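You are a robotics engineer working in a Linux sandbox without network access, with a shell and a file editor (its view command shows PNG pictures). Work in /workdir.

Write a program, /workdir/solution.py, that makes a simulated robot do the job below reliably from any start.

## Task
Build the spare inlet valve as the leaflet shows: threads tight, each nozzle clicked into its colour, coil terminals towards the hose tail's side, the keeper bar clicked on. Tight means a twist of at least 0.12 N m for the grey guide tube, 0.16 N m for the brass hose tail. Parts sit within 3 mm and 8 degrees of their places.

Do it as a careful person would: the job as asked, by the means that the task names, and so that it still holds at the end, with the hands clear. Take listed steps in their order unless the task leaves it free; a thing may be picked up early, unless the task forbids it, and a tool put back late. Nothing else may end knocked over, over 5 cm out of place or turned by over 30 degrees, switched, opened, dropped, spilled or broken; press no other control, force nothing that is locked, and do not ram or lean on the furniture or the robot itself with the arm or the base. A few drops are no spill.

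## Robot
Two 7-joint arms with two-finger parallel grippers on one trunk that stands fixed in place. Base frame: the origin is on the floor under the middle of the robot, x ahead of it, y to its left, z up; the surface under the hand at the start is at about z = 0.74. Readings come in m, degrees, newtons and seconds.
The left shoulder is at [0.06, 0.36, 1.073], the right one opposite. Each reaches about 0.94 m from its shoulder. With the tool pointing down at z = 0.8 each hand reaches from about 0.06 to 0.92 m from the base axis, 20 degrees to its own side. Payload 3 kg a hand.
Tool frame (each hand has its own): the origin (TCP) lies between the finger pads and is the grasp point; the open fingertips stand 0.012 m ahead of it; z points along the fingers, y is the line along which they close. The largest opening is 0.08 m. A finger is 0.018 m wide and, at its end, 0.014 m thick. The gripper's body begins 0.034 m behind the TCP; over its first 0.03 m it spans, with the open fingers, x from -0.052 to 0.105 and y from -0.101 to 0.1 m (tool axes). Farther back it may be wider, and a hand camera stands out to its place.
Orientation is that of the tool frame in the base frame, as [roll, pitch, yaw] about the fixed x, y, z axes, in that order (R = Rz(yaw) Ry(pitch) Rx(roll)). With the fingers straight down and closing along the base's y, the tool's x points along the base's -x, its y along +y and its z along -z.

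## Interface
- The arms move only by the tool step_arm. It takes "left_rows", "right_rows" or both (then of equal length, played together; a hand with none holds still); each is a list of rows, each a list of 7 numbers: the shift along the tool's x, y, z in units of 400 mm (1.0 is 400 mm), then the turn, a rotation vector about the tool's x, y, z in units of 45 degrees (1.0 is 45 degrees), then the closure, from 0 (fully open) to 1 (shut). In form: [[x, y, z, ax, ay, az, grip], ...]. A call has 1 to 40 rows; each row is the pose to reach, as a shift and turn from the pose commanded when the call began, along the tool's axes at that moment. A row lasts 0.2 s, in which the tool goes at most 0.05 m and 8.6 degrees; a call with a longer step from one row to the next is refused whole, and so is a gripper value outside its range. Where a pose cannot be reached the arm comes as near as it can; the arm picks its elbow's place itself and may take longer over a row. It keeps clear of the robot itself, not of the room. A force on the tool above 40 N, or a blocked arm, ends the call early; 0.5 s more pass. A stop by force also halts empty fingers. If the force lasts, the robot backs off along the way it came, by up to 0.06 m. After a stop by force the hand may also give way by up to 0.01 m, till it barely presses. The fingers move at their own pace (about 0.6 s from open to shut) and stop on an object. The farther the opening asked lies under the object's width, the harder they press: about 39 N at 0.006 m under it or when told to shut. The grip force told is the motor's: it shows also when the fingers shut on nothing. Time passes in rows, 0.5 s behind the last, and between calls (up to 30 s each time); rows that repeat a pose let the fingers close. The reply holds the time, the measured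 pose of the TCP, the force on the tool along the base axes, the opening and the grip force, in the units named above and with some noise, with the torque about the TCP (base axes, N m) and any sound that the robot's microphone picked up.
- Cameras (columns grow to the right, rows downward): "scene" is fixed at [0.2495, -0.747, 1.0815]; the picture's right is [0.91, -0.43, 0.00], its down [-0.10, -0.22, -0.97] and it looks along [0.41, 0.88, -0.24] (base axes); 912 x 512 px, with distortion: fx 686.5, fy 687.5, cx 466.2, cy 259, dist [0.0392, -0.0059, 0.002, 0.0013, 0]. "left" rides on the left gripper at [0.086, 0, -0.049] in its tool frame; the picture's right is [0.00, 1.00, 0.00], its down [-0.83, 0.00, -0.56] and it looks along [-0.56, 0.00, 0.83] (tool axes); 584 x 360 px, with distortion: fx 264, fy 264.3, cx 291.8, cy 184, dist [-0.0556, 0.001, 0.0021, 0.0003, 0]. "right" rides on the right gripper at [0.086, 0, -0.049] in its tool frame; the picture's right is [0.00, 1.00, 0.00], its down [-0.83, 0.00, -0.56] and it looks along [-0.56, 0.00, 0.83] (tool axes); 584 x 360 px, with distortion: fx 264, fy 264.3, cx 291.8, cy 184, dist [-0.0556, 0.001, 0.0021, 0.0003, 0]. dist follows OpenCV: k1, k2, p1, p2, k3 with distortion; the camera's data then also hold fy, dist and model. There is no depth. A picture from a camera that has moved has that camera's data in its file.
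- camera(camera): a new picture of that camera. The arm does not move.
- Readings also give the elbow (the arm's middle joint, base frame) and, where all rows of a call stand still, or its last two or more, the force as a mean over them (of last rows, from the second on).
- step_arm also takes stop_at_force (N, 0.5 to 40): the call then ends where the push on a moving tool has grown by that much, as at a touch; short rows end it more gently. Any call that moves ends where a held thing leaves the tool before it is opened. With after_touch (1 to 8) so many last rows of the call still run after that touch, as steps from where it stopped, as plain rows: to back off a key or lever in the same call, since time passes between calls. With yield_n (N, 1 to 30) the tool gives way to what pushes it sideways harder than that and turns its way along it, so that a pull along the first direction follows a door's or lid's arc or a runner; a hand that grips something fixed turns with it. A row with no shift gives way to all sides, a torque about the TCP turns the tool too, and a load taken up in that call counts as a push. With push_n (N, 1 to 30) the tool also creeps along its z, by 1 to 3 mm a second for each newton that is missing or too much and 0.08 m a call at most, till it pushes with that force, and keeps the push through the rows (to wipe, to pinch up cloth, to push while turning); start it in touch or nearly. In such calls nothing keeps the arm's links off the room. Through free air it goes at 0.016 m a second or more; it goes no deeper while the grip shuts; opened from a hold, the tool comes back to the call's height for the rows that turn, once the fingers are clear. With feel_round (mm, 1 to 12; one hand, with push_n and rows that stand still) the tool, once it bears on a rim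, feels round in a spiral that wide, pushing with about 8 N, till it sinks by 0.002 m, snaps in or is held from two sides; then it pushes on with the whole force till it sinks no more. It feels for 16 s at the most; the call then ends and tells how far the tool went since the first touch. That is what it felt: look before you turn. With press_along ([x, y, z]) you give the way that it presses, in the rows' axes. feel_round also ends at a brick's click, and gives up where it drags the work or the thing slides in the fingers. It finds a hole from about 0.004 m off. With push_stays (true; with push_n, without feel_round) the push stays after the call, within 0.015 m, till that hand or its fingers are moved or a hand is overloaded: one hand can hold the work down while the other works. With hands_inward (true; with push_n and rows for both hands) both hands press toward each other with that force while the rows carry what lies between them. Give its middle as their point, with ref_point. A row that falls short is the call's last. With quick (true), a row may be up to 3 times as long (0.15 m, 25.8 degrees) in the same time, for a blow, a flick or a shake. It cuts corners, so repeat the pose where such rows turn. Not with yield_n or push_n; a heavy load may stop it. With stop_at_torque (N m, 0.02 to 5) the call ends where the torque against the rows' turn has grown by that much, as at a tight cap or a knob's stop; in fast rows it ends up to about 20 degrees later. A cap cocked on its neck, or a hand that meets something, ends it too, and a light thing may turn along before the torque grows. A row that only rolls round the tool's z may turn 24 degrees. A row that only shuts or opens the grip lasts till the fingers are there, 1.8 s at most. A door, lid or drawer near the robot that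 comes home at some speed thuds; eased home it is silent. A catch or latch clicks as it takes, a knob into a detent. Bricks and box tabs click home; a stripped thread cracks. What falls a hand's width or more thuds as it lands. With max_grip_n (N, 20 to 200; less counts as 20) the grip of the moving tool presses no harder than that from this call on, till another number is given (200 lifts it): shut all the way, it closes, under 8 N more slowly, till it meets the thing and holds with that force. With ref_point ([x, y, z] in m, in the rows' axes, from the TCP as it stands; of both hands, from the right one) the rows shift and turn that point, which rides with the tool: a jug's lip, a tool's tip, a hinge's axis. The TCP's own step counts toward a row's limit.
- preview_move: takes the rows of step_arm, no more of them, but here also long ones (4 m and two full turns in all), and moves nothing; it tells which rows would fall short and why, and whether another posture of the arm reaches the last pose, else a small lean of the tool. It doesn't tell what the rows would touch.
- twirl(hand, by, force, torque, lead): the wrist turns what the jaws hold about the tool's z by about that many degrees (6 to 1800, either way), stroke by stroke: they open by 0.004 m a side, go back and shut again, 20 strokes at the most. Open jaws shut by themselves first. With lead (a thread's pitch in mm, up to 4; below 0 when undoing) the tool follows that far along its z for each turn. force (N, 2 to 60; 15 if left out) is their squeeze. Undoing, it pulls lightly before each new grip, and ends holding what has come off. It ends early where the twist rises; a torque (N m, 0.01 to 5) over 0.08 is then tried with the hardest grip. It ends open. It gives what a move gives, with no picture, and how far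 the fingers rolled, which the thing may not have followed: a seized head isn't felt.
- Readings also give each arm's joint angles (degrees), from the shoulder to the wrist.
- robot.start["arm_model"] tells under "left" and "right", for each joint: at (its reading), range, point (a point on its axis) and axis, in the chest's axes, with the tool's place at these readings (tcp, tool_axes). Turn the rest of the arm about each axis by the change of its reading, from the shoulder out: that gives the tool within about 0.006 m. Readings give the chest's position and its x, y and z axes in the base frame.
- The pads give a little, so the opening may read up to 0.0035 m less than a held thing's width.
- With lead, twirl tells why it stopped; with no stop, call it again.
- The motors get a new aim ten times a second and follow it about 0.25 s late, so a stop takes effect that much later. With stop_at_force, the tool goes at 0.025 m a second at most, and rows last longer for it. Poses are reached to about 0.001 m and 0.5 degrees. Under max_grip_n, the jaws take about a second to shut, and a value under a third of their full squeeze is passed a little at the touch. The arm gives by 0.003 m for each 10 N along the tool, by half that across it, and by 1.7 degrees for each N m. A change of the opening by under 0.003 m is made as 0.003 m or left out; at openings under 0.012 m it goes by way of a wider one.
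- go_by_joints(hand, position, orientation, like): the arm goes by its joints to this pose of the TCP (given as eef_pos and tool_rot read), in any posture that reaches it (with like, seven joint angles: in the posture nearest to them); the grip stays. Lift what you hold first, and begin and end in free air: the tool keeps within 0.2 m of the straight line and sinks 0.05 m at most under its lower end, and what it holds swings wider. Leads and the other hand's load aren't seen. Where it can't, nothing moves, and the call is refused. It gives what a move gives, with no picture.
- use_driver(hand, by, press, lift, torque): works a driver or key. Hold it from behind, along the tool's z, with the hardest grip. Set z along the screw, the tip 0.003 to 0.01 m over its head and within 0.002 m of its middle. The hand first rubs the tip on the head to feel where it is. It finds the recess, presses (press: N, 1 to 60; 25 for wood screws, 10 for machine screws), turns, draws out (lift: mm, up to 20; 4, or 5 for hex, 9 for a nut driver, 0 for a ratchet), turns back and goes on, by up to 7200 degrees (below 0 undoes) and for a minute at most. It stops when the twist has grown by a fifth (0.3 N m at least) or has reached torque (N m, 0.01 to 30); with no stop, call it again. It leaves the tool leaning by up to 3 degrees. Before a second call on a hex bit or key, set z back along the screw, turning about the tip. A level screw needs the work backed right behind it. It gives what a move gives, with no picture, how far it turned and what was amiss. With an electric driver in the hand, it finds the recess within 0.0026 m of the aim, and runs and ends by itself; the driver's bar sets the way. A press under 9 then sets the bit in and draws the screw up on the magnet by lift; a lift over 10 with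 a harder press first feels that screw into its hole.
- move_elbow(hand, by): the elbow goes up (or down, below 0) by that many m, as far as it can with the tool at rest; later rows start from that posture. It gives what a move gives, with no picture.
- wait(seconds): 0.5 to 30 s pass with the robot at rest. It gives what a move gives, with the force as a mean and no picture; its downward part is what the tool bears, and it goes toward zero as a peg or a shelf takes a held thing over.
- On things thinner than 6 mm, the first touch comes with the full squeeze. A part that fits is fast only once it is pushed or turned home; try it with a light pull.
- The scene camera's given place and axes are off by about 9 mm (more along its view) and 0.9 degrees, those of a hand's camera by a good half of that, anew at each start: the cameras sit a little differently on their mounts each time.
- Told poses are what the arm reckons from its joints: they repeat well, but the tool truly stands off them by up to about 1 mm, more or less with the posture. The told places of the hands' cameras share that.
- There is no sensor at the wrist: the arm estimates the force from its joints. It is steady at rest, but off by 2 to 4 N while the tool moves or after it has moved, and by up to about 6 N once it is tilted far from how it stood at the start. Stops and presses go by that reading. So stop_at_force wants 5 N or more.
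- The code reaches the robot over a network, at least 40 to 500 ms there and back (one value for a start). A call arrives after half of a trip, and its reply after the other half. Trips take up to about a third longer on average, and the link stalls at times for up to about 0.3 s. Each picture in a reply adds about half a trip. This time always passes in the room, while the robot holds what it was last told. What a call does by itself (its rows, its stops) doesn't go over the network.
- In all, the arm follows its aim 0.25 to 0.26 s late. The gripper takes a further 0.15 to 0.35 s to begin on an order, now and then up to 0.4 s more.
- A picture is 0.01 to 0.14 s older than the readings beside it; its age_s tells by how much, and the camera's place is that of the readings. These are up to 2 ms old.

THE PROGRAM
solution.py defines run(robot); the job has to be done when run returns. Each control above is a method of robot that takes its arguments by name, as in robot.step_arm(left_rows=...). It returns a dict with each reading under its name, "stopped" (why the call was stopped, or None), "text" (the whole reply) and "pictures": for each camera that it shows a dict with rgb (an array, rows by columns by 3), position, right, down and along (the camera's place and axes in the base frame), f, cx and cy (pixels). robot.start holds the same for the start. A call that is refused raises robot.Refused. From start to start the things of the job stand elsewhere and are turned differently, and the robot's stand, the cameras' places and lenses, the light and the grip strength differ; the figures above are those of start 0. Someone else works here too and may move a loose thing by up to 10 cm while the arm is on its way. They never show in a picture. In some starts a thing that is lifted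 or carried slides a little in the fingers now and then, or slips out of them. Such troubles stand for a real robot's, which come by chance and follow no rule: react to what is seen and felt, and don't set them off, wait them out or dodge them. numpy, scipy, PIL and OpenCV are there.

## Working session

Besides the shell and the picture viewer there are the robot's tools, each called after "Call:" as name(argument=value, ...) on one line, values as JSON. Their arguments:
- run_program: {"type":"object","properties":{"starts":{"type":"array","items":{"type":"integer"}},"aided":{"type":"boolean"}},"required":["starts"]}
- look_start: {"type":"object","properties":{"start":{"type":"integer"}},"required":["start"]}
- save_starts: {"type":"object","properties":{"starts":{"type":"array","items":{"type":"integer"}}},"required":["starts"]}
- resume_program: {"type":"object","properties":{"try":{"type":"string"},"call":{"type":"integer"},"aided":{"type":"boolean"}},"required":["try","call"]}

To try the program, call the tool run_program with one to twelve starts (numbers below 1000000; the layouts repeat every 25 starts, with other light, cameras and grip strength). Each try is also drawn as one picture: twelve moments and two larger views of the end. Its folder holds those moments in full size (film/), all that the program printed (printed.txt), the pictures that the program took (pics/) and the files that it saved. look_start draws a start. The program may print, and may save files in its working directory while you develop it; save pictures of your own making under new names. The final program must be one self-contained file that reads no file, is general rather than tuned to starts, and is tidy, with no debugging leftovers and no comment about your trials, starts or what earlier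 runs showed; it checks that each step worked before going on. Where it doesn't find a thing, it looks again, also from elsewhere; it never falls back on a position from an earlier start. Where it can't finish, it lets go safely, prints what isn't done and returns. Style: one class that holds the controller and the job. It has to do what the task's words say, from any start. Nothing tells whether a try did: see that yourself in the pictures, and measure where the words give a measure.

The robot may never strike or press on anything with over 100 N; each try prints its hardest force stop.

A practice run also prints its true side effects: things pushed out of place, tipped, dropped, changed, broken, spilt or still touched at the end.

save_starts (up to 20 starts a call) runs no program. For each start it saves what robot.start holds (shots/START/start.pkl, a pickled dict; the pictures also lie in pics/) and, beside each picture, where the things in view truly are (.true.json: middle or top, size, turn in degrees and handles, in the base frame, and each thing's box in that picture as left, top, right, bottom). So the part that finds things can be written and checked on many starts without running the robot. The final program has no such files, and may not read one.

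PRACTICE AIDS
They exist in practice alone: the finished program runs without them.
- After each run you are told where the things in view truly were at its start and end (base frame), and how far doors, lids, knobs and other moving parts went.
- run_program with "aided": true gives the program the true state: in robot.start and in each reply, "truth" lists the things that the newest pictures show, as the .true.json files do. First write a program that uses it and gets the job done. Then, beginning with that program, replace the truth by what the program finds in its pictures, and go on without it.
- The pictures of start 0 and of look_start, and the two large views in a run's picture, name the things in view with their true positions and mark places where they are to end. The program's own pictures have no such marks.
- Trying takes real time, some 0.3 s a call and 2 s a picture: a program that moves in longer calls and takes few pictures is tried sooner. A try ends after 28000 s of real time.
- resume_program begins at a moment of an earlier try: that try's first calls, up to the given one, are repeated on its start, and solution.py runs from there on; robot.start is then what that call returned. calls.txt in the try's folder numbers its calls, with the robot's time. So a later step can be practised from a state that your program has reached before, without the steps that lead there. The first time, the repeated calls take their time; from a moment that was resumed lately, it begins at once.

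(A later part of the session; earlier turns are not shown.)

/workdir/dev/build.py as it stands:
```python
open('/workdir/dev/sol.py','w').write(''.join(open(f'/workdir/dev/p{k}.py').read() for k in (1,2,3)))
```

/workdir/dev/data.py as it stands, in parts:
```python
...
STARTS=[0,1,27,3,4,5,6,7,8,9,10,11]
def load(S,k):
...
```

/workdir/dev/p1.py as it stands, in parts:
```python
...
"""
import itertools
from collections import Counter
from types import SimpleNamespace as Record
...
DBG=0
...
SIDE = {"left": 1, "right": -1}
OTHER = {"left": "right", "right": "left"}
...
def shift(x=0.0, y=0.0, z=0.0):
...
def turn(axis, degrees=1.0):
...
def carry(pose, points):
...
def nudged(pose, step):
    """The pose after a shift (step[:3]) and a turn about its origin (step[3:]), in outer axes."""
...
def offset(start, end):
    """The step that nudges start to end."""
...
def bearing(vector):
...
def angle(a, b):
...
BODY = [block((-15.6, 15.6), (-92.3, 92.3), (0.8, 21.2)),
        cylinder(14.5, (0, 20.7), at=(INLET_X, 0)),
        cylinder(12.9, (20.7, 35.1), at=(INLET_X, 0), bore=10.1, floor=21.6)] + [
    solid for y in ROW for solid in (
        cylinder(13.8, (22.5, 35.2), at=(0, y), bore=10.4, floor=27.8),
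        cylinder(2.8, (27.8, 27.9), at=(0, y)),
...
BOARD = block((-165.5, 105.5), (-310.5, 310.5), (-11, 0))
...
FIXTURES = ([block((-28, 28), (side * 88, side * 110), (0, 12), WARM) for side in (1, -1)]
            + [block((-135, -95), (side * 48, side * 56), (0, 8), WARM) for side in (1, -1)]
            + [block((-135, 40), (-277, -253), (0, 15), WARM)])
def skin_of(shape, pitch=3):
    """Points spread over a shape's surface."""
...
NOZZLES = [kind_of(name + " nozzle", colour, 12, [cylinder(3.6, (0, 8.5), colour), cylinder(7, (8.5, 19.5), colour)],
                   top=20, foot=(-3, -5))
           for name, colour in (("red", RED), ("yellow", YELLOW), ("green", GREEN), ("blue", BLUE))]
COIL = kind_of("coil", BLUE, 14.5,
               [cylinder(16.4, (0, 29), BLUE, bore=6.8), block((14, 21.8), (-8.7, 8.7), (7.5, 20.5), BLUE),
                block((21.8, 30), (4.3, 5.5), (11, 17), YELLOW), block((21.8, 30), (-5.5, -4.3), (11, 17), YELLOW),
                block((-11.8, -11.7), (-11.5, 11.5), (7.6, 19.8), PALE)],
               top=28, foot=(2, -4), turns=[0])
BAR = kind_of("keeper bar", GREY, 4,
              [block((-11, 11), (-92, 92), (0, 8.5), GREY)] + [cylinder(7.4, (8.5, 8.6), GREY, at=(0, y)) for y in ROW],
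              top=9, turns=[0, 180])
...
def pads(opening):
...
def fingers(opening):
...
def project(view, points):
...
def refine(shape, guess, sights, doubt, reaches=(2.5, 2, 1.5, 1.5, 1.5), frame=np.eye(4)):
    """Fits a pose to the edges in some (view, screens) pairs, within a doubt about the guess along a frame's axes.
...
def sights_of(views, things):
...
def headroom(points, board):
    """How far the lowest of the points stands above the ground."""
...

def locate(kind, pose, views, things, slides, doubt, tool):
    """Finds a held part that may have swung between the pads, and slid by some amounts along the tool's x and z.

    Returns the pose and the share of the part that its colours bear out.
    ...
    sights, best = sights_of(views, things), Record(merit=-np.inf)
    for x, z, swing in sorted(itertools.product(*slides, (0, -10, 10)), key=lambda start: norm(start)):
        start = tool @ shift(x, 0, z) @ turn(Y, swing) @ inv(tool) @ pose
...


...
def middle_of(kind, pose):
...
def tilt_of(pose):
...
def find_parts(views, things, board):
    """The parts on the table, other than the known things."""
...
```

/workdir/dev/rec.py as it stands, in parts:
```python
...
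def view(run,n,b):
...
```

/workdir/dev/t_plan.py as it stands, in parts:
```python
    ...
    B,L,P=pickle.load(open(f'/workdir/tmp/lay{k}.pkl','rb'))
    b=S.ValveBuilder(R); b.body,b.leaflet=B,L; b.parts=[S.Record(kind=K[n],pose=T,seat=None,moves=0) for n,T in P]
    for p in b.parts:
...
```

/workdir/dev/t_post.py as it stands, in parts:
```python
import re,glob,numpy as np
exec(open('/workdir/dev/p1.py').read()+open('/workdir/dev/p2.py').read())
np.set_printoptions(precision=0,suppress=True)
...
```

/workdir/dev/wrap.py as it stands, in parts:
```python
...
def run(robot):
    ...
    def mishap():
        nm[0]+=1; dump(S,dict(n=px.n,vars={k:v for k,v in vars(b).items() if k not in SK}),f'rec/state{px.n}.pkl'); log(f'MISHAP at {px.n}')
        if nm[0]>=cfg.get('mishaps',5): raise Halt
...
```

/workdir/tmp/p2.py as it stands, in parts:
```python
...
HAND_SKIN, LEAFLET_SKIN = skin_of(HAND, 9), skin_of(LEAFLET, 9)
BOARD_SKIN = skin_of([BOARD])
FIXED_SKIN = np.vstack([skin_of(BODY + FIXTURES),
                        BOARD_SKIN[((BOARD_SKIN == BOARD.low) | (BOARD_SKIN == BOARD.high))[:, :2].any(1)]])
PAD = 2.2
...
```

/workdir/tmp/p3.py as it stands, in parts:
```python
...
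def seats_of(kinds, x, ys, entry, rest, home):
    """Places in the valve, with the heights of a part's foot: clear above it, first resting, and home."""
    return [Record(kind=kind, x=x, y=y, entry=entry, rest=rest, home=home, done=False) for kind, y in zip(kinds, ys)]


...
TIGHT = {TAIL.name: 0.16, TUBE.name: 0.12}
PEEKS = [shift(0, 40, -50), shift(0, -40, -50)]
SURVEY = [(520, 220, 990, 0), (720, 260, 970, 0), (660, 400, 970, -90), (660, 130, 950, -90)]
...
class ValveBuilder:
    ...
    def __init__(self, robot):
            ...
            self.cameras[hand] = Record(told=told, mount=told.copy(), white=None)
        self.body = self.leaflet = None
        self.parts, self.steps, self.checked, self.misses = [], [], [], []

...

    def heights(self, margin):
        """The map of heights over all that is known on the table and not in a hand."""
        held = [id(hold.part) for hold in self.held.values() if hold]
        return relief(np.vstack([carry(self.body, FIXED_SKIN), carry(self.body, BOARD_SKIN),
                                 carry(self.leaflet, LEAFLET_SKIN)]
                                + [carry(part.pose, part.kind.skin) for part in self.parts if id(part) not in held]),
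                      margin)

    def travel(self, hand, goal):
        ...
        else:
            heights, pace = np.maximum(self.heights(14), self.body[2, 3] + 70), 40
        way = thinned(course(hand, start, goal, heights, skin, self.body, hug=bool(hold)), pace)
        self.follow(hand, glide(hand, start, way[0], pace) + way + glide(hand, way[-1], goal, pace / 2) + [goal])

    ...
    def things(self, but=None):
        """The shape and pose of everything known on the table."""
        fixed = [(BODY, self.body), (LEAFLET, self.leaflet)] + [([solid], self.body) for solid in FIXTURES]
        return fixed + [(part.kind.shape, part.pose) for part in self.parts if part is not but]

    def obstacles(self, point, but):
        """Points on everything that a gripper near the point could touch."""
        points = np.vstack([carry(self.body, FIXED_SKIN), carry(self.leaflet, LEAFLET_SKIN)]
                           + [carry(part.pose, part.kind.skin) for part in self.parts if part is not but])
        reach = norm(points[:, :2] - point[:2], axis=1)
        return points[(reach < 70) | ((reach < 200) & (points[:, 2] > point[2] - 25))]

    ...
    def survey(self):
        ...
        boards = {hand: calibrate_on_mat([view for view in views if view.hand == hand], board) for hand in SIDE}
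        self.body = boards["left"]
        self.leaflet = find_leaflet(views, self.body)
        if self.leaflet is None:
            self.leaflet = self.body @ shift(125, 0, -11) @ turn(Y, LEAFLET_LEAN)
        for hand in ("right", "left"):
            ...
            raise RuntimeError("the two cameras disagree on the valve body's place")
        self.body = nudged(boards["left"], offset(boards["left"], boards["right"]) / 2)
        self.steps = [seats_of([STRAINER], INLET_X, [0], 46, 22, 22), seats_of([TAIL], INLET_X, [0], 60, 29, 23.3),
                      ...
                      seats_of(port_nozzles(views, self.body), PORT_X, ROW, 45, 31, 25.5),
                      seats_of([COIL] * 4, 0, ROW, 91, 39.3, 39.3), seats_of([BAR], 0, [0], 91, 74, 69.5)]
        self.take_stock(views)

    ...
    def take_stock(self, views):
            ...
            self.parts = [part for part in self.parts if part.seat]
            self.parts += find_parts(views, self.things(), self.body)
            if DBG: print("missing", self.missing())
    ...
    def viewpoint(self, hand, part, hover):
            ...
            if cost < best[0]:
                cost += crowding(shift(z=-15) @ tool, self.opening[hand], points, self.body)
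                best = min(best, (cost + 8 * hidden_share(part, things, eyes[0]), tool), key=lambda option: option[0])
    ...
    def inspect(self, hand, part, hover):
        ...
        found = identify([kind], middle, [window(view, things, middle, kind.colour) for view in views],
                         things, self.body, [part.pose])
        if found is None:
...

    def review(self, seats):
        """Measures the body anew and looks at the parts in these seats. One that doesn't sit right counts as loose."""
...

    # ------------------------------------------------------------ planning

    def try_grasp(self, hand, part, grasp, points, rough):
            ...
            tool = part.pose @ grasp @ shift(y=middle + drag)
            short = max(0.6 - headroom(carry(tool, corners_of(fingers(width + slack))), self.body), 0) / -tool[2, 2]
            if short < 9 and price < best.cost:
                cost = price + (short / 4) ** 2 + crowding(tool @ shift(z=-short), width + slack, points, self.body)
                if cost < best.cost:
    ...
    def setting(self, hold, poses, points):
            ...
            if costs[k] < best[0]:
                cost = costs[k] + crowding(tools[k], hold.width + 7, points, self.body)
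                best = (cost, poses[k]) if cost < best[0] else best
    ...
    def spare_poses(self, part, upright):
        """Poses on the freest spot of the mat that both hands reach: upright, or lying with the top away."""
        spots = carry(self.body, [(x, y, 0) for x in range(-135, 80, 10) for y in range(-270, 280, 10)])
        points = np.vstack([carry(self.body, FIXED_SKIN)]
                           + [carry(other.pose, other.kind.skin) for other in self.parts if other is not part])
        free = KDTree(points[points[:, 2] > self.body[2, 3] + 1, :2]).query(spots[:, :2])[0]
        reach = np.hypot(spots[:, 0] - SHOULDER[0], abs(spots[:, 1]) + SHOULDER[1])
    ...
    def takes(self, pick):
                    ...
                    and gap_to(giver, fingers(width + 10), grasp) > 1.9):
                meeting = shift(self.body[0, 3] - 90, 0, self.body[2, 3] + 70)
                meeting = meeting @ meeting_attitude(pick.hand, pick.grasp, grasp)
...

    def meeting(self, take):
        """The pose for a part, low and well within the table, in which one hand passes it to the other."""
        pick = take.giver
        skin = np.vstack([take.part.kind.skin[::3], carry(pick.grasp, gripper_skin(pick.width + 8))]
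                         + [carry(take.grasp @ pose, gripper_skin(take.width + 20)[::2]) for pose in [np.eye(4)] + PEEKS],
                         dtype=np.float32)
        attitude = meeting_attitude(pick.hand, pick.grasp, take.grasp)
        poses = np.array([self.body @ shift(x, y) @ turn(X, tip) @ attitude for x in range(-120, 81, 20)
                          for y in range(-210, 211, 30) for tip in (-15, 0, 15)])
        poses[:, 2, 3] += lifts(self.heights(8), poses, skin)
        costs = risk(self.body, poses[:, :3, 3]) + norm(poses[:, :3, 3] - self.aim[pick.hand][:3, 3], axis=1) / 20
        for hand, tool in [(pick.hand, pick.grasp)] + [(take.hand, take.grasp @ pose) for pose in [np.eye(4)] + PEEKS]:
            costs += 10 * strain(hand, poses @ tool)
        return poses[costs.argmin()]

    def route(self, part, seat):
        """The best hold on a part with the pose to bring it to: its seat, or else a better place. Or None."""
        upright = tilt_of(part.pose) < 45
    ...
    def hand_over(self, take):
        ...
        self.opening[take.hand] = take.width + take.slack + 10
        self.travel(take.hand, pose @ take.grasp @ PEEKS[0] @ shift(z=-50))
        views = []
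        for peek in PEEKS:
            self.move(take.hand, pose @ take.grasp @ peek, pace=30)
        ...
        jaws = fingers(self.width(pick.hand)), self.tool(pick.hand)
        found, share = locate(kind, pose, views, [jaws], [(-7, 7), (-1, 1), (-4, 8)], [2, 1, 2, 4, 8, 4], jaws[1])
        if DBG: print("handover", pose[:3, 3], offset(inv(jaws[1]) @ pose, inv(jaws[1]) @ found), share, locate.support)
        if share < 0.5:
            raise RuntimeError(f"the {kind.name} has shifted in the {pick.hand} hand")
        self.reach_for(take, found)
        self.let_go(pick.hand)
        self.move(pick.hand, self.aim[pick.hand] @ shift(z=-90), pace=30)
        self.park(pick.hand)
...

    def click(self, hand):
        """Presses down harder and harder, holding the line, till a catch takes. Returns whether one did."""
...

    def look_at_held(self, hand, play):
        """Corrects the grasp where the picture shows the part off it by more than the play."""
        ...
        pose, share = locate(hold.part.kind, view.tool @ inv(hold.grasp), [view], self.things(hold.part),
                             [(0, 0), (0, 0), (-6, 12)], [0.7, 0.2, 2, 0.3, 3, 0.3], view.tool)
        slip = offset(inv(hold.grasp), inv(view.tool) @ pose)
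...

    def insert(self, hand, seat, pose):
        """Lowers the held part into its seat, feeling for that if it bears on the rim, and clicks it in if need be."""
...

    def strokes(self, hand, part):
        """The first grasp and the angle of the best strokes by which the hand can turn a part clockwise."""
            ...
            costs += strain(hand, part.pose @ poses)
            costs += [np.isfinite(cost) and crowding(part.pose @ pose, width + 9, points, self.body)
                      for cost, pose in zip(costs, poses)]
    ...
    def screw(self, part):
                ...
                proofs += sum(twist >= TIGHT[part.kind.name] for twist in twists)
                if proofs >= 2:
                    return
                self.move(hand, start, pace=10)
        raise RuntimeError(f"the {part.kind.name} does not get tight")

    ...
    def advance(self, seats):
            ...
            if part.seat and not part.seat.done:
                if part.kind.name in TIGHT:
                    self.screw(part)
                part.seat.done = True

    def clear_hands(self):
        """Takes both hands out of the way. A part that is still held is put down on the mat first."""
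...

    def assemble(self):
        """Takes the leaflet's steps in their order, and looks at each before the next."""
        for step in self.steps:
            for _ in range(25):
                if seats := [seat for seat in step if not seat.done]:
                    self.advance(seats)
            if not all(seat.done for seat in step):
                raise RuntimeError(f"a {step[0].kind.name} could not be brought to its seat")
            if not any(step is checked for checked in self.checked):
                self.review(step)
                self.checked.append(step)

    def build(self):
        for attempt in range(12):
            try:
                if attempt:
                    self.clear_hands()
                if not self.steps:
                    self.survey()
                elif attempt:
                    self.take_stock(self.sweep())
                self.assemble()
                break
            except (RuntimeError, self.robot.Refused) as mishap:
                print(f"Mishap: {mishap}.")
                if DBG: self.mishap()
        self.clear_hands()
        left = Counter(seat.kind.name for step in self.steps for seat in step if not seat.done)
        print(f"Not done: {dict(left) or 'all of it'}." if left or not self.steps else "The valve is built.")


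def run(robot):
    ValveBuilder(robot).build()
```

```bash
cd /workdir && python - <<'E'
def sub(s,a,b,n=1):
    assert s.count(a)>=1,a
    assert n==0 or s.count(a)==n,(a,s.count(a))
    return s.replace(a,b)
s=open('dev/p1.py').read()
s=sub(s,'''def locate(kind, pose, views, things, slides, doubt, tool):
    """Finds a held part that may have swung between the pads, and slid by some amounts along the tool's x and z.
''','''def locate(kind, pose, views, things, slips, doubt, tool):
    """Finds a held part, starting from some slides along the tool's x and z and some swings between the pads.
''')
s=sub(s,"sorted(itertools.product(*slides, (0, -10, 10)), key=lambda start: norm(start))","sorted(itertools.product(*slips), key=norm)")
open('dev/p1.py','w').write(s)

s=open('dev/p2.py').read()
s=sub(s,'''BOARD_SKIN = skin_of([BOARD])
FIXED_SKIN = np.vstack([skin_of(BODY + FIXTURES),
                        BOARD_SKIN[((BOARD_SKIN == BOARD.low) | (BOARD_SKIN == BOARD.high))[:, :2].any(1)]])''',
'''BODY_SKIN, BOARD_SKIN = skin_of(BODY), skin_of([BOARD])
FIXED_SKIN = np.vstack([skin_of(FIXTURES),
                        BOARD_SKIN[((BOARD_SKIN == BOARD.low) | (BOARD_SKIN == BOARD.high))[:, :2].any(1)]])''')
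open('dev/p2.py','w').write(s)

s=open('dev/p3.py').read()
s=sub(s,"        self.body = self.leaflet = None","        self.board = self.body = self.leaflet = None")
s=sub(s,'''    def heights(self, margin):
        """The map of heights over all that is known on the table and not in a hand."""
        held = [id(hold.part) for hold in self.held.values() if hold]
        return relief(np.vstack([carry(self.body, FIXED_SKIN), carry(self.body, BOARD_SKIN),
                                 carry(self.leaflet, LEAFLET_SKIN)]
                                + [carry(part.pose, part.kind.skin) for part in self.parts if id(part) not in held]),
                      margin)
''','''    def clutter(self, but=None):
        """Points on all that is known on the table and not in a hand."""
        gone = [id(but)] + [id(hold.part) for hold in self.held.values() if hold]
        return np.vstack([carry(self.board, FIXED_SKIN), carry(self.body, BODY_SKIN), carry(self.leaflet, LEAFLET_SKIN)]
                         + [carry(part.pose, part.kind.skin) for part in self.parts if id(part) not in gone])

    def heights(self, margin):
        return relief(np.vstack([self.clutter(), carry(self.board, BOARD_SKIN)]), margin)
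''')
s=sub(s,"np.maximum(self.heights(14), self.body[2, 3] + 70), 40","np.maximum(self.heights(14), self.board[2, 3] + 70), 40")
s=sub(s,"course(hand, start, goal, heights, skin, self.body,","course(hand, start, goal, heights, skin, self.board,")
s=sub(s,"glide(hand, way[-1], goal, pace / 2)","glide(hand, way[-1], goal, min(pace / 2, 11))")
s=sub(s,"[([solid], self.body) for solid in FIXTURES]","[([solid], self.board) for solid in FIXTURES]")
s=sub(s,'''        points = np.vstack([carry(self.body, FIXED_SKIN), carry(self.leaflet, LEAFLET_SKIN)]
                           + [carry(part.pose, part.kind.skin) for part in self.parts if part is not but])
''','''        points = self.clutter(but)
''')
s=sub(s,'''        self.body = boards["left"]
        self.leaflet = find_leaflet(views, self.body)
        if self.leaflet is None:
            self.leaflet = self.body @ shift(125''','''        self.board = self.body = boards["left"]
        self.leaflet = find_leaflet(views, self.board)
        if self.leaflet is None:
            self.leaflet = self.board @ shift(125''')
s=sub(s,'''        self.body = nudged(boards["left"]''','''        self.board = self.body = nudged(boards["left"]''')
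s=sub(s,"seats_of([BAR], 0, [0], 91, 74, 69.5)","seats_of([BAR], 0, [0], 91, 71, 69.5)")
s=sub(s,"find_parts(views, self.things(), self.body)","find_parts(views, self.things(), self.board)")
s=sub(s,"self.opening[hand], points, self.body)","self.opening[hand], points, self.board)")
s=sub(s,"things, self.body, [part.pose])","things, self.board, [part.pose])")
s=sub(s,"fingers(width + slack))), self.body)","fingers(width + slack))), self.board)")
s=sub(s,"width + slack, points, self.body)","width + slack, points, self.board)")
s=sub(s,"hold.width + 7, points, self.body)","hold.width + 7, points, self.board)")
s=sub(s,"width + 9, points, self.body)","width + 9, points, self.board)")
s=sub(s,'''        spots = carry(self.body, [(x, y, 0) for x in range(-135, 80, 10) for y in range(-270, 280, 10)])
        points = np.vstack([carry(self.body, FIXED_SKIN)]
                           + [carry(other.pose, other.kind.skin) for other in self.parts if other is not part])
        free = KDTree(points[points[:, 2] > self.body[2, 3] + 1, :2])''','''        spots = carry(self.board, [(x, y, 0) for x in range(-135, 80, 10) for y in range(-270, 280, 10)])
        points = self.clutter(part)
        free = KDTree(points[(points[:, 2] > self.board[2, 3] + 1), :2])''')
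s=sub(s,"points[(points[:, 2] > self.board[2, 3] + 1), :2]","points[points[:, 2] > self.board[2, 3] + 1, :2]")
s=sub(s,"shift(self.body[0, 3] - 90, 0, self.body[2, 3] + 70)","shift(self.board[0, 3] - 90, 0, self.board[2, 3] + 70)")
a=s.index("    def meeting(self, take):"); b=s.index("    def route(self")
s=s[:a]+'''    def meeting(self, take):
        """The pose for a part, low and well within the table, in which one hand passes it to the other."""
        pick = take.giver
        giving = [pick.grasp @ shift(z=-back) for back in (0, RETREAT / 2, RETREAT)]
        taking = [take.grasp @ pose for pose in [np.eye(4), shift(z=-28), *PEEKS]]
        skin = np.vstack([take.part.kind.skin[::3]] + [carry(tool, gripper_skin(pick.width + 8)) for tool in giving]
                         + [carry(tool, gripper_skin(take.width + 20)) for tool in taking], dtype=np.float32)[::2]
        attitude = meeting_attitude(pick.hand, pick.grasp, take.grasp)
        poses = np.array([self.board @ shift(x, y) @ turn(X, tip) @ attitude for x in range(-120, 81, 20)
                          for y in range(-210, 211, 30) for tip in (-15, 0, 15)])
        poses[:, 2, 3] += lifts(self.heights(12), poses, skin)
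        costs = risk(self.board, poses[:, :3, 3]) + norm(poses[:, :3, 3] - self.aim[pick.hand][:3, 3], axis=1) / 20
        for hand, tools in ((pick.hand, giving), (take.hand, taking)):
            costs += 10 * sum(strain(hand, poses @ tool) for tool in tools)
        return poses[costs.argmin()]

'''+s[b:]
s=sub(s,"PEEKS = [shift(0, 40, -50), shift(0, -40, -50)]","CLICKING = [kind.name for kind in (*NOZZLES, BAR)]\nPEEKS = [shift(0, 40, -50), shift(0, -40, -50), shift(0, 40, -95)]\nRETREAT = 70")
s=sub(s,'''        self.travel(take.hand, pose @ take.grasp @ PEEKS[0] @ shift(z=-50))
        views = []
        for peek in PEEKS:''','''        self.travel(take.hand, pose @ take.grasp @ PEEKS[2])
        views = []
        for peek in PEEKS[:2]:''')
s=sub(s,"[(-7, 7), (-1, 1), (-4, 8)], [2, 1, 2, 4, 8, 4], jaws[1])","[range(-6, 7, 3), range(-3, 10, 3), (-10, 0, 10)],\n                              [2, 1, 2, 4, 8, 4], jaws[1])")
s=sub(s,'''        if share < 0.5:
            raise RuntimeError(f"the {kind.name} has shifted''','''        if share < 0.35:
            raise RuntimeError(f"the {kind.name} has shifted''')
s=sub(s,"self.aim[pick.hand] @ shift(z=-90), pace=30)","self.aim[pick.hand] @ shift(z=-RETREAT), pace=18)")
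s=sub(s,"[(0, 0), (0, 0), (-6, 12)], [0.7, 0.2, 2, 0.3, 3, 0.3], view.tool)","[[0], np.arange(-5, 13, 2.5), [0]], [0.7, 0.2, 2, 0.3, 3, 0.3], view.tool)")
s=sub(s,'''        if share < 0.5:
            raise RuntimeError(f"the {hold.part.kind.name} has shifted in the {hand} hand")
        hold.grasp = inv(nudged(inv(hold.grasp), slip * (abs(slip) > play * np.array([1, 1, 0.5, 3, 3, 3]))))
''','''        if share < 0.35:
            raise RuntimeError(f"the {hold.part.kind.name} has shifted in the {hand} hand")
        plays = play * np.array([1, 1, 1 if slip[2] > 0 else 2.5, 3, 3, 3])
        hold.grasp = inv(nudged(inv(hold.grasp), slip * (abs(slip) > plays)))
''')
a=s.index("    def click(self, hand):"); b=s.index("    def look_at_held(")
s=s[:a]+'''    def click(self, hand, seat):
        """Presses down harder and harder, holding the line, till the catch takes. Returns whether the part is home."""
        spot, clicked = self.tool(hand)[:3, 3], False
        for _ in range(16):
            back = spot - self.tool(hand)[:3, 3]
            stopped = self.play({hand: [shift(*0.7 * back[:2], -1.5) @ self.aim[hand]]})
            clicked = "snap" in self.reading["text"] or "click" in self.reading["text"]
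            if clicked or stopped or self.push(hand) > 31 or self.foot(hand) < seat.home - 6:
                break
        self.play({hand: glide(hand, self.aim[hand], self.tool(hand), 4)})
        if DBG: print("click", clicked, self.foot(hand) - seat.home)
        return clicked or self.foot(hand) < seat.home + 2.7

'''+s[b:]
a=s.index("    def insert(self, hand"); b=s.index("    def strokes(")
s=s[:a]+'''    def lower(self, hand, seat):
        """Lowers the held part into its seat, feeling for that if it bears on the rim. Returns whether it went in."""
        self.feel(hand, shift(z=seat.home - 6 - self.foot(hand)) @ self.aim[hand])
        if DBG: print("foot", self.foot(hand) - seat.rest)
        if self.foot(hand) > seat.rest + 2.2:
            self.feel_round(hand)
            self.feel(hand, shift(z=seat.home - 6 - self.foot(hand)) @ self.aim[hand])
            if DBG: print("foot", self.foot(hand) - seat.rest)
        return (seat.home - 4.5 < self.foot(hand) < seat.rest + 2.5
                and (seat.kind.name not in CLICKING or self.click(hand, seat)))

    def insert(self, hand, seat, pose):
        hold, lift = self.held[hand], shift(z=seat.entry - seat.home)
        self.travel(hand, lift @ pose @ hold.grasp)
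        for play in (1.4, 0, 0):
            self.look_at_held(hand, play)
            self.move(hand, lift @ pose @ hold.grasp, pace=10)
            if self.lower(hand, seat):
                self.let_go(hand)
                hold.part.pose, hold.part.seat, seat.done = pose, seat, seat.kind.name not in TIGHT
                return
            self.move(hand, shift(z=seat.entry - self.foot(hand)) @ self.aim[hand], pace=5)
        raise RuntimeError(f"the {seat.kind.name} did not go into its seat")

    def reseat(self, part):
        """Grips a part that is in its seat but not home, sets it straight and presses it down. It is never pulled."""
        pose = min(self.seat_poses(part.seat), key=lambda pose: norm(offset(pose, part.pose)))
        holds = [hold for hold in self.picks(part) if not hold.drag]
        if not holds:
            raise RuntimeError(f"the {part.kind.name} cannot be reached in its seat")
        hold, hand = holds[0], holds[0].hand
        self.park(OTHER[hand])
        self.opening[hand] = hold.width + hold.slack
        self.travel(hand, part.pose @ hold.grasp @ shift(z=-40))
        self.reach_for(hold, part.pose)
        try:
            self.feel(hand, shift(z=part.pose[2, 3] - pose[2, 3]) @ pose @ hold.grasp, force=12)
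            part.seat.done = self.lower(hand, part.seat)
        finally:
            self.let_go(hand)
        part.pose = pose

'''+s[b:]
s=sub(s,'''                if part.kind.name in TIGHT:
                    self.screw(part)
                part.seat.done = True
''','''                if part.kind.name in TIGHT:
                    self.screw(part)
                else:
                    self.reseat(part)
''')
s=sub(s,'''                if proofs >= 2:
                    return
''','''                if proofs >= 2:
                    part.seat.done = True
                    return
''')
open('dev/p3.py','w').write(s)
E
cd dev && python t_cal.py | grep -o "q 0\.[0-9]*" | tr '\n' ' '
```

```text
q 0.51 q 0.54 q 0.52 q 0.50 q 0.53 q 0.52 q 0.53 q 0.50 q 0.47 q 0.54 q 0.50 q 0.57 q 0.52 q 0.44 q 0.54 q 0.47 q 0.52 q 0.50 q 0.43 q 0.56 q 0.47 q 0.48 q 0.52 q 0.44 
```

```bash
cd /workdir && python - <<'E'
def sub(s,a,b,n=1):
    assert s.count(a)>=1,a
    assert n==0 or s.count(a)==n,(a,s.count(a))
    return s.replace(a,b)
s=open('dev/p3.py').read()
s=sub(s,'''    return [Record(kind=kind, x=x, y=y, entry=entry, rest=rest, home=home, done=False) for kind, y in zip(kinds, ys)]''',
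'''    return [Record(kind=kind, x=x, y=y, entry=entry, rest=rest, home=home, done=False, checked=False, faults=0)
            for kind, y in zip(kinds, ys)]''')
s=sub(s,"self.parts, self.steps, self.checked, self.misses = [], [], [], []","self.parts, self.steps, self.misses = [], [], []")
a=s.index("    def review(self, seats):"); b=s.index("    # ------------------------------------------------------------ planning")
s=s[:a]+'''    def measure_body(self):
        """Measures the body anew, since it has play in its cradle. Returns the pictures taken."""
        hand = min(SIDE, key=lambda hand: norm(self.aim[hand][:2, 3] - self.body[:2, 3]))
        views = self.valve_views(hand)
        sights, doubt = sights_of(views, self.things()[1:]), [3, 3, 0.01, 1e-3, 1e-3, 2]
        body, support = max((refine(BODY, self.body, sights, doubt, (*wide, 2.5, 2, 1.5, 1.5, 1.5))
                             for wide in ((), (9, 7, 6, 5, 4, 3))), key=lambda fit: fit[1])
        if DBG: print("review body", offset(self.body, body)[[0, 1, 5]], support)
        if support < 0.28:
            raise RuntimeError("the valve body has left its place")
        for part in self.parts:
            if part.seat:
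                part.pose = body @ inv(self.body) @ part.pose
        self.body = body
        return views

    def review(self, seats):
        """Looks at the parts in these seats. One that is off its place is set right, one that is gone is sought."""
        views = self.measure_body()
        for part in [part for part in self.parts if any(part.seat is seat for seat in seats)]:
            kind, seat, sights = part.kind, part.seat, sights_of(views, self.things(part))
            pose, support = refine([solid for solid in kind.shape if seat.home + solid.high[2] > 36], part.pose,
                                   sights, [1, 1, 2, 3, 3, 8 if kind is COIL else 1], (4, 3, 2.5, 2, 1.5, 1.5))
            share, miss = share_shown(kind.shape, part.pose, kind.colour, sights), offset(part.pose, pose)
            if DBG: print(kind.name[:4], miss, share, support, [round(float(label_vote(view, pose)), 2) for view in views if kind is COIL])
            if share < 0.2 or share < 0.6 and support < 0.3:
                seat.done, part.seat = False, None
            elif norm(miss[:3]) > 2.8 or abs(miss[5]) > 6:
                seat.faults += 1
                seat.done = seat.faults > 2
                part.pose = part.pose if seat.done or kind.name in TIGHT else pose
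            seat.checked = seat.done
        if gone := [seat for seat in seats if not any(part.seat is seat for part in self.parts)]:
            raise RuntimeError(f"a {gone[0].kind.name} is not in its seat")

'''+s[b:]
a=s.index("    def assemble(self):"); b=s.index("def run(robot)")
s=s[:a]+'''    def assemble(self):
        """Takes the leaflet's steps in their order, and looks at each before the next."""
        for step in self.steps:
            for _ in range(24):
                if seats := [seat for seat in step if not seat.done]:
                    self.advance(seats)
                elif not all(seat.checked for seat in step):
                    self.review(step)
            if not all(seat.checked for seat in step):
                raise RuntimeError(f"a {step[0].kind.name} could not be brought to its seat")

    def build(self):
        """Does the job. After a mishap it clears the hands, looks at everything again and goes on."""
        for attempt in range(16):
            try:
                if attempt:
                    self.clear_hands()
                if not self.steps:
                    self.survey()
                elif attempt:
                    self.measure_body()
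                    self.take_stock(self.sweep())
                self.assemble()
                break
            except (RuntimeError, ValueError, cv2.error, self.robot.Refused) as mishap:
                print(f"Mishap: {mishap}.")
                if DBG: self.mishap()
        with contextlib.suppress(RuntimeError, self.robot.Refused):
            self.clear_hands()
        left = Counter(seat.kind.name for step in self.steps for seat in step if not seat.checked or seat.faults > 2)
        print(f"Not done: {dict(left) or 'all of it'}." if left or not self.steps else "The valve is built.")


'''+s[b:]
open('dev/p3.py','w').write(s)
s=open('dev/p1.py').read()
s=sub(s,"import itertools\n","import contextlib\nimport itertools\n")
open('dev/p1.py','w').write(s)
s=open('dev/t_plan.py').read()
s=sub(s,"b.body,b.leaflet=B,L","b.board,b.body,b.leaflet=B,B,L")
open('dev/t_plan.py','w').write(s)
s=open('dev/wrap.py').read()
s=sub(s,"log(f'MISHAP at {px.n}')","log(f'MISHAP at {px.n}', '' if sys.exc_info()[0] is RuntimeError else traceback.format_exc())")
open('dev/wrap.py','w').write(s)
E
cd dev && (timeout 570 python t_plan.py 5 7 8 9 > ../tmp/l1.txt 2>&1 & timeout 570 python t_plan.py 10 11 1 3  > ../tmp/l2.txt 2>&1; wait); cat ../tmp/l1.txt ../tmp/l2.txt
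```

```text
layout 5 [758.4  10.1]
   hose tail [668. 341.] tilt 0 5.6 l pitch 15 w15+10 lean 15 seat stroke 105 pitch 15
   guide tube [890.  59.] tilt 91 NONE 
   red nozzle [ 616. -278.] tilt 90 13.8 r pitch 80 w7+10 lean 10 > l pitch 5 w14+10 seat 
   green nozzle [ 799. -287.] tilt 90 19.5 r pitch 90 w20+10 rough 178 lean 0 ASIDE 
  time 17
layout 7 [707.5  60.2]
   plunger [830.  35.] tilt 107 NONE 
   red nozzle [ 634. -270.] tilt 90 9.3 r pitch 90 w7+5 lean 0 > l pitch 0 w14+10 seat 
   yellow nozzle [ 576. -233.] tilt 90 23.2 r pitch 90 w21+10 rough 9 lean 0 ASIDE 
   green nozzle [ 586. -267.] tilt 90 18.1 r pitch 90 w15+10 rough 96 lean 0 ASIDE 
   coil [538.  63.] tilt 29 8.3 r pitch 0 w33+10 lean 29 seat 
  time 22
layout 8 [657.6 109.5]
   guide tube [782. 436.] tilt 107 13.4 l pitch 85 w35+10 lean 24 > r pitch 0 w12+10 seat stroke 180 pitch 0
   yellow nozzle [ 548. -177.] tilt 90 21.1 r pitch 90 w22+10 rough 160 lean 0 ASIDE 
   coil [ 452. -152.] tilt 90 10.0 r pitch 85 w33+10 lean 5 > l pitch 0 w33+10 ASIDE 
  time 23
layout 9 [708.  -40.3]
   yellow nozzle [ 524. -342.] tilt 90 23.5 r pitch 90 w22+10 rough 24 lean 0 ASIDE 
   blue nozzle [ 683. -325.] tilt 90 20.3 r pitch 90 w20+10 rough 170 lean 0 ASIDE 
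   coil [ 534. -174.] tilt 24 9.3 r pitch 15 w33+10 lean 17 seat 
  time 18
layout 10 [659.1 109.9]
   guide tube [807. 258.] tilt 104 18.7 l pitch 82 w35+5 lean 27 > r pitch 0 w12+10 seat stroke 180 pitch 0
   blue nozzle [ 543. -224.] tilt 90 9.3 r pitch 90 w7+5 lean 0 > l pitch 0 w14+10 seat 
   coil [447. 107.] tilt 89 10.7 r pitch 89 w33+10 lean 0 > l pitch 0 w33+10 ASIDE 
  time 24
layout 11 [757.8  10.4]
   hose tail [603. 312.] tilt 0 5.5 l pitch 15 w15+10 lean 15 seat stroke 105 pitch 15
   guide tube [894. 271.] tilt 92 23.6 l pitch 74 w38+10 rough 63 lean 22 ASIDE 
   red nozzle [ 884. -249.] tilt 90 34.3 r pitch 78 w21+10 rough 47 lean 15 ASIDE 
   yellow nozzle [ 781. -302.] tilt 90 17.6 r pitch 90 w15+10 rough 86 lean 0 ASIDE 
   green nozzle [ 696. -291.] tilt 90 8.7 r pitch 90 w7+10 lean 5 > l pitch 5 w14+10 seat 
   blue nozzle [ 599. -269.] tilt 90 8.7 r pitch 80 w7+10 lean 11 > l pitch 5 w14+10 seat 
   coil [599. -40.] tilt 0 8.2 r pitch 0 w33+10 lean 0 seat 
   coil [ 861. -163.] tilt 0 9.4 r pitch 15 w33+10 lean 15 seat 
  time 16
layout 1 [758.6 -39.7]
   hose tail [668. 244.] tilt 0 7.4 l pitch 22 w15+10 lean 22 seat stroke 135 pitch 15
   yellow nozzle [ 583. -324.] tilt 90 23.6 r pitch 90 w20+10 rough 171 lean 0 ASIDE 
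   blue nozzle [ 693. -368.] tilt 90 19.5 r pitch 90 w20+10 rough 177 lean 0 ASIDE 
   coil [ 599. -272.] tilt 90 9.7 r pitch 75 w33+10 lean 15 > l pitch 0 w33+10 ASIDE 
  time 19
layout 3 [657.5 110.7]
   red nozzle [ 629. -177.] tilt 90 19.1 r pitch 90 w16+10 rough 76 lean 0 ASIDE 
   green nozzle [ 668. -208.] tilt 90 19.0 r pitch 90 w14+10 rough 86 lean 0 ASIDE 
   coil [481. -23.] tilt 22 8.3 l pitch 0 w33+10 lean 22 seat 
  time 20
```

```bash
cd /workdir/dev && cat t_why.py; cat > t_x.py <<'E'
from t_plan import *
import cv2
ims=[]
for k,name in ((5,'gui'),(7,'plu')):
    B,L,P=pickle.load(open(f'/workdir/tmp/lay{k}.pkl','rb'))
    i,P,*_=pickle.load(open(f'/workdir/tmp/none{k}_{name}.pkl','rb'))
    n,T=P[i]; kind=K[n]
    print(k,n,'foot(board)',S.carry(S.inv(B),T[:3,3]),'axis',T[:3,2].round(2),'leaflet',S.carry(S.inv(B),L[:3,3]),S.bearing(L[:3,1])-90)
    V,M,told,Tr=load(S,k); C=pickle.load(open('/workdir/dev/cals.pkl','rb'))
    for h in M: M[h][:]=C[k][h][0]
    m=S.middle_of(kind,T)
    vs=sorted(V,key=lambda v:S.norm(S.project(v,m)-[292,184]))[:2]
    for v in vs:
        im=np.clip(v.rgb,0,255).astype(np.uint8)[...,::-1].copy(); cv2.circle(im,tuple(np.int32(S.project(v,m)).tolist()),30,(0,0,255),1); ims.append(cv2.resize(im[::-1,::-1],None,fx=1.3,fy=1.3))
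cv2.imwrite('/workdir/tmp/a.png',np.vstack([np.hstack(ims[:2]),np.hstack(ims[2:])]))
E
python t_x.py
```

```text
from t_plan import *
import glob
for f in sorted(glob.glob('/workdir/tmp/none*.pkl')):
    if len(sys.argv)>1 and not any(a in f for a in sys.argv[1:]): continue
    k=f.split('none')[1].split('_')[0]
    B,L,_=pickle.load(open(f'/workdir/tmp/lay{k}.pkl','rb')); i,P,x,y,z=pickle.load(open(f,'rb'))
    b=S.ValveBuilder(R); b.body,b.leaflet=B,L; b.parts=[S.Record(kind=K[n],pose=T,seat=None) for n,T in P]; p=b.parts[i]
    seat=S.Record(kind=p.kind,x=x,y=y,home=z)
    up=S.tilt_of(p.pose)<45
    print(f,p.kind.name,S.carry(S.inv(B),S.middle_of(p.kind,p.pose)),'axis',S.bearing(p.pose[:3,2]).round(),S.tilt_of(p.pose).round(),'leaf',S.carry(S.inv(L),S.middle_of(p.kind,p.pose)))
    for purpose in (['top'] if up else ['foot','anyhow']):
        w=b.picks(p,purpose); print('   ',purpose,len(w),w and '%.1f'%w[0].cost, w and purpose=='foot' and len(b.takes(w[0])))
    if w and up:
        pts=b.obstacles(b.seat_poses(seat)[0][:3,3],p)
        for T in b.seat_poses(seat)[:2]:
            t=T@w[0].grasp; print(S.strain(w[0].hand,t),[S.gap_to(pts,[s],t).round(1) if S.gap_to(pts,[s],t)<10 else 10 for s in S.fingers(w[0].width+7)+S.HAND])
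5 guide tube foot(board) [131.7  49.3   7. ] axis [-0.9 -0.5 -0. ] leaflet [196. -65. -11.] 9.860281779347886
7 plunger foot(board) [122.4 -25.7   0.8] axis [ 0.9 -0.4 -0.3] leaflet [168.  45. -11.] 2.3467318609707064
```

View /workdir/tmp/a.png

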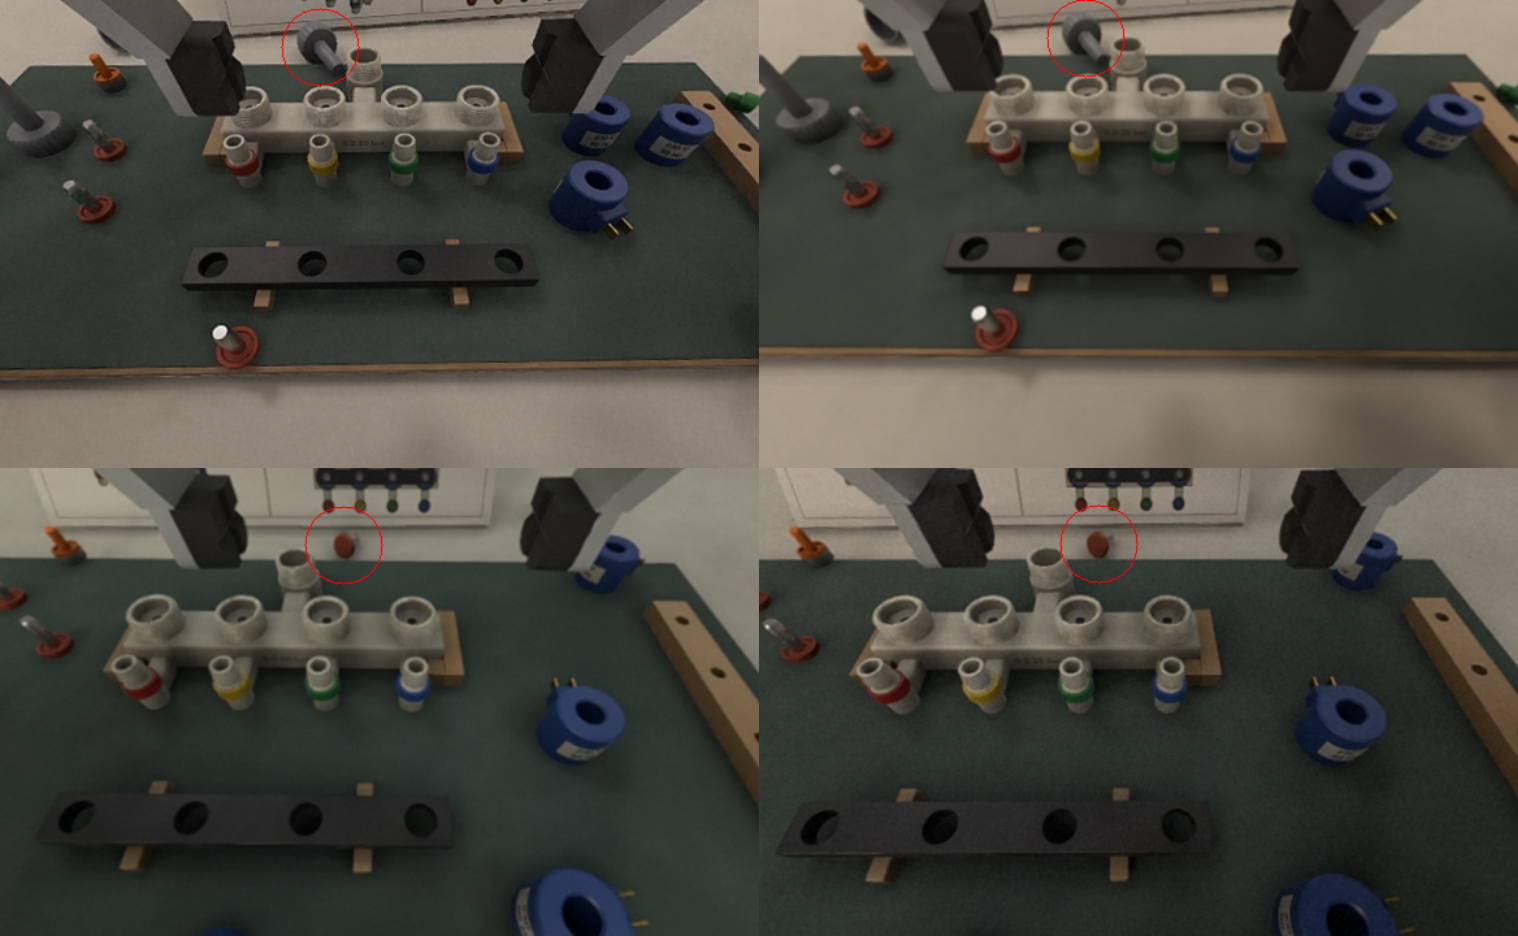

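```bash
cd /workdir/dev && cat > t_x.py <<'E'
from t_plan import *
from collections import Counter
for k,name in ((5,'gui'),(7,'plu')):
    B,L,P0=pickle.load(open(f'/workdir/tmp/lay{k}.pkl','rb'))
    i,P,x,y,z=pickle.load(open(f'/workdir/tmp/none{k}_{name}.pkl','rb'))
    for label,PP in (('late',P),('early',[(n,T) if j!=i else P[i] for j,(n,T) in enumerate(P0)])):
        b=S.ValveBuilder(R); b.board,b.body,b.leaflet=B,B,L; b.parts=[S.Record(kind=K[n],pose=T,seat=None,moves=0) for n,T in PP]; p=b.parts[i]
        print(k,label,desc(b.route(p,None)),len(b.picks(p)),len(b.picks(p,True)))
        pts=b.obstacles(S.middle_of(p.kind,p.pose),p)
        for hand in S.SIDE:
            poses,costs=S.rough_grasps(hand,p); tools=p.pose@poses; st=S.strain(hand,tools); ok=np.isfinite(st)&(S.slant(tools)<38)
            c=Counter()
            for g in poses[ok]:
                w,mid,_=S.bite(p.kind,g)
                if not 0<w<62: c['w']+=1; continue
                t=p.pose@g@S.shift(y=mid); sh=max(0.6-S.headroom(S.carry(t,S.corners_of(S.fingers(w+5))),B),0)/-t[2,2]
                if sh>9: c['short']+=1; continue
                t=t@S.shift(z=-sh)
                gaps=[S.gap_to(pts,[s],t) for s in S.fingers(w+5)+S.HAND]
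                c['ground' if S.headroom(S.carry(t,S.corners_of(S.HAND)),B)<.4 else 'hit%d'%np.argmin(gaps) if min(gaps)<=1 else 'bite']+=1
            print('  ',hand,ok.sum(),len(ok),'min slant',S.slant(tools)[ok].min(initial=99).round(),dict(c))
E
python t_x.py
```

```text
5 late NONE 0 0
   left 512 3000 min slant 15.0 {'short': 466, 'hit7': 13, 'ground': 16, 'hit2': 8, 'hit10': 5, 'hit5': 2, 'hit6': 2}
   right 32 3000 min slant 30.0 {'short': 32}
5 early NONE 0 0
   left 512 3000 min slant 15.0 {'short': 466, 'hit6': 6, 'ground': 16, 'hit3': 4, 'hit4': 1, 'hit2': 10, 'hit10': 5, 'hit5': 4}
   right 32 3000 min slant 30.0 {'short': 32}
7 late NONE 0 0
   left 977 3000 min slant 15.0 {'short': 763, 'hit8': 80, 'hit10': 52, 'bite': 1, 'ground': 43, 'hit9': 12, 'hit3': 4, 'hit7': 22}
   right 182 3000 min slant 30.0 {'short': 145, 'ground': 23, 'hit7': 12, 'hit8': 2}
7 early 30.9 l pitch 137 w9+10 rough 85 lean 30 ASIDE 0 7
   left 977 3000 min slant 15.0 {'short': 763, 'hit8': 56, 'hit10': 72, 'bite': 16, 'ground': 43, 'hit0': 5, 'hit3': 8, 'hit6': 12, 'hit7': 2}
   right 182 3000 min slant 30.0 {'short': 145, 'ground': 23, 'bite': 4, 'hit6': 8, 'hit8': 2}
```

```bash
cd /workdir/dev && cat > t_x.py <<'E'
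from t_plan import *
import itertools
ATT=np.array([S.turn(S.Z,y)@S.turn(S.Y,p)@S.turn(S.X,r)@S.DOWN for y in range(0,360,10) for p in (0,8,-8,15,-15,19,-19,23,-23,27,-27,32,-32) for r in (0,-7,7,-14,14)])
for k,name in ((5,'gui'),(7,'plu')):
    B,L,P0=pickle.load(open(f'/workdir/tmp/lay{k}.pkl','rb'))
    i,P,x,y,z=pickle.load(open(f'/workdir/tmp/none{k}_{name}.pkl','rb'))
    for label,PP in (('late',P),('early',[(n,T) if j!=i else P[i] for j,(n,T) in enumerate(P0)])):
        b=S.ValveBuilder(R); b.board,b.body,b.leaflet=B,B,L; b.parts=[S.Record(kind=K[n],pose=T,seat=None,moves=0) for n,T in PP]; p=b.parts[i]
        pts=b.obstacles(S.middle_of(p.kind,p.pose),p); t0=time.time(); out=[]; n=0
        for hand in S.SIDE:
          for share,aside in itertools.product(np.linspace(0,1,9),(0,-5,5)):
            tools=S.shift(*S.carry(p.pose,share*p.kind.length*S.Z))@ATT@S.shift(aside,0,-S.PAD); st=S.strain(hand,tools)
            for t,c in zip(tools[np.isfinite(st)],st[np.isfinite(st)]):
                n+=1; h=b.try_grasp(hand,p,S.inv(p.pose)@t,pts,True)
                if h: out.append((round(h.cost+c,1),round(c,1),hand[0],share,aside,round(S.slant(t)),round(S.bearing(t[:3,0])),round(np.degrees(t[2,1])),round(S.angle(h.grasp[:3,1],S.Z)),round(h.width),h.slack))
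        print(k,label,n,len(out),'%.0fs'%(time.time()-t0))
        for o in sorted(out)[:4]: print('   ',[x if isinstance(x,str) else float(x) for x in o])
E
python t_x.py
```

```text
5 late 3411 0 2s
5 early 3411 5 1s
    [5.0, 4.4, 'l', 0.25, 5.0, 35.0, 0.0, 12.0, 55.0, 37.0, 10.0]
    [6.2, 4.9, 'l', 0.125, 0.0, 35.0, 0.0, 12.0, 55.0, 37.0, 10.0]
    [7.0, 3.8, 'l', 0.25, 0.0, 33.0, 0.0, 6.0, 58.0, 37.0, 10.0]
    [7.9, 4.2, 'l', 0.125, -5.0, 33.0, 0.0, 6.0, 58.0, 37.0, 10.0]
7 late 7878 0 4s
7 early 7878 45 4s
    [8.1, 3.4, 'l', 0.0, 0.0, 17.0, -10.0, 7.0, 81.0, 20.0, 10.0]
    [8.4, 5.0, 'l', 0.25, 5.0, 20.0, -20.0, -7.0, 83.0, 20.0, 10.0]
    [8.9, 4.8, 'l', 0.875, 5.0, 27.0, -20.0, 0.0, 87.0, 8.0, 10.0]
    [9.4, 3.8, 'l', 0.125, 5.0, 19.0, -20.0, 0.0, 87.0, 20.0, 10.0]
```

```bash
cd /workdir/dev && cat > t_x.py <<'E'
from t_plan import *
import cv2
im=np.full((620,1100,3),255,np.uint8); col={'ke':(0,0,0),'co':(255,0,0),'gu':(120,120,120),'ho':(0,190,220),'st':(0,120,255),'pl':(40,40,170)}
px=lambda p:(int(550-p[1]*1.2),int(330-p[0]*1.2))
cv2.rectangle(im,px((105,310)),px((-165,-310)),(0,100,0)); cv2.rectangle(im,px((15,92)),px((-15,-92)),(0,0,0))
for k in STARTS:
    B,L,P=pickle.load(open(f'/workdir/tmp/lay{k}.pkl','rb'))
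    cv2.line(im,*[px(S.carry(S.inv(B)@L,[0,y,0])) for y in (-210,210)],(200,200,200))
    for n,T in P:
        q=S.inv(B)@T; m=S.middle_of(K[n],q); c=col.get(n[:2],(200,0,200))
        cv2.circle(im,px(q[:3,3]),5,c,-1 if S.tilt_of(T)<45 else 1); cv2.line(im,px(q[:3,3]),px(S.carry(q,[0,0,K[n].length])),c,2)
        w=S.middle_of(K[n],T); r=np.hypot(w[0]-60,360-abs(w[1]))
        if r>790: cv2.putText(im,f'{k}:{r:.0f}',(px(m)[0]+8,px(m)[1]),0,.45,(0,0,0))
cv2.imwrite('/workdir/tmp/a.png',im)
E
python t_x.py
```

```text
(no output)
```

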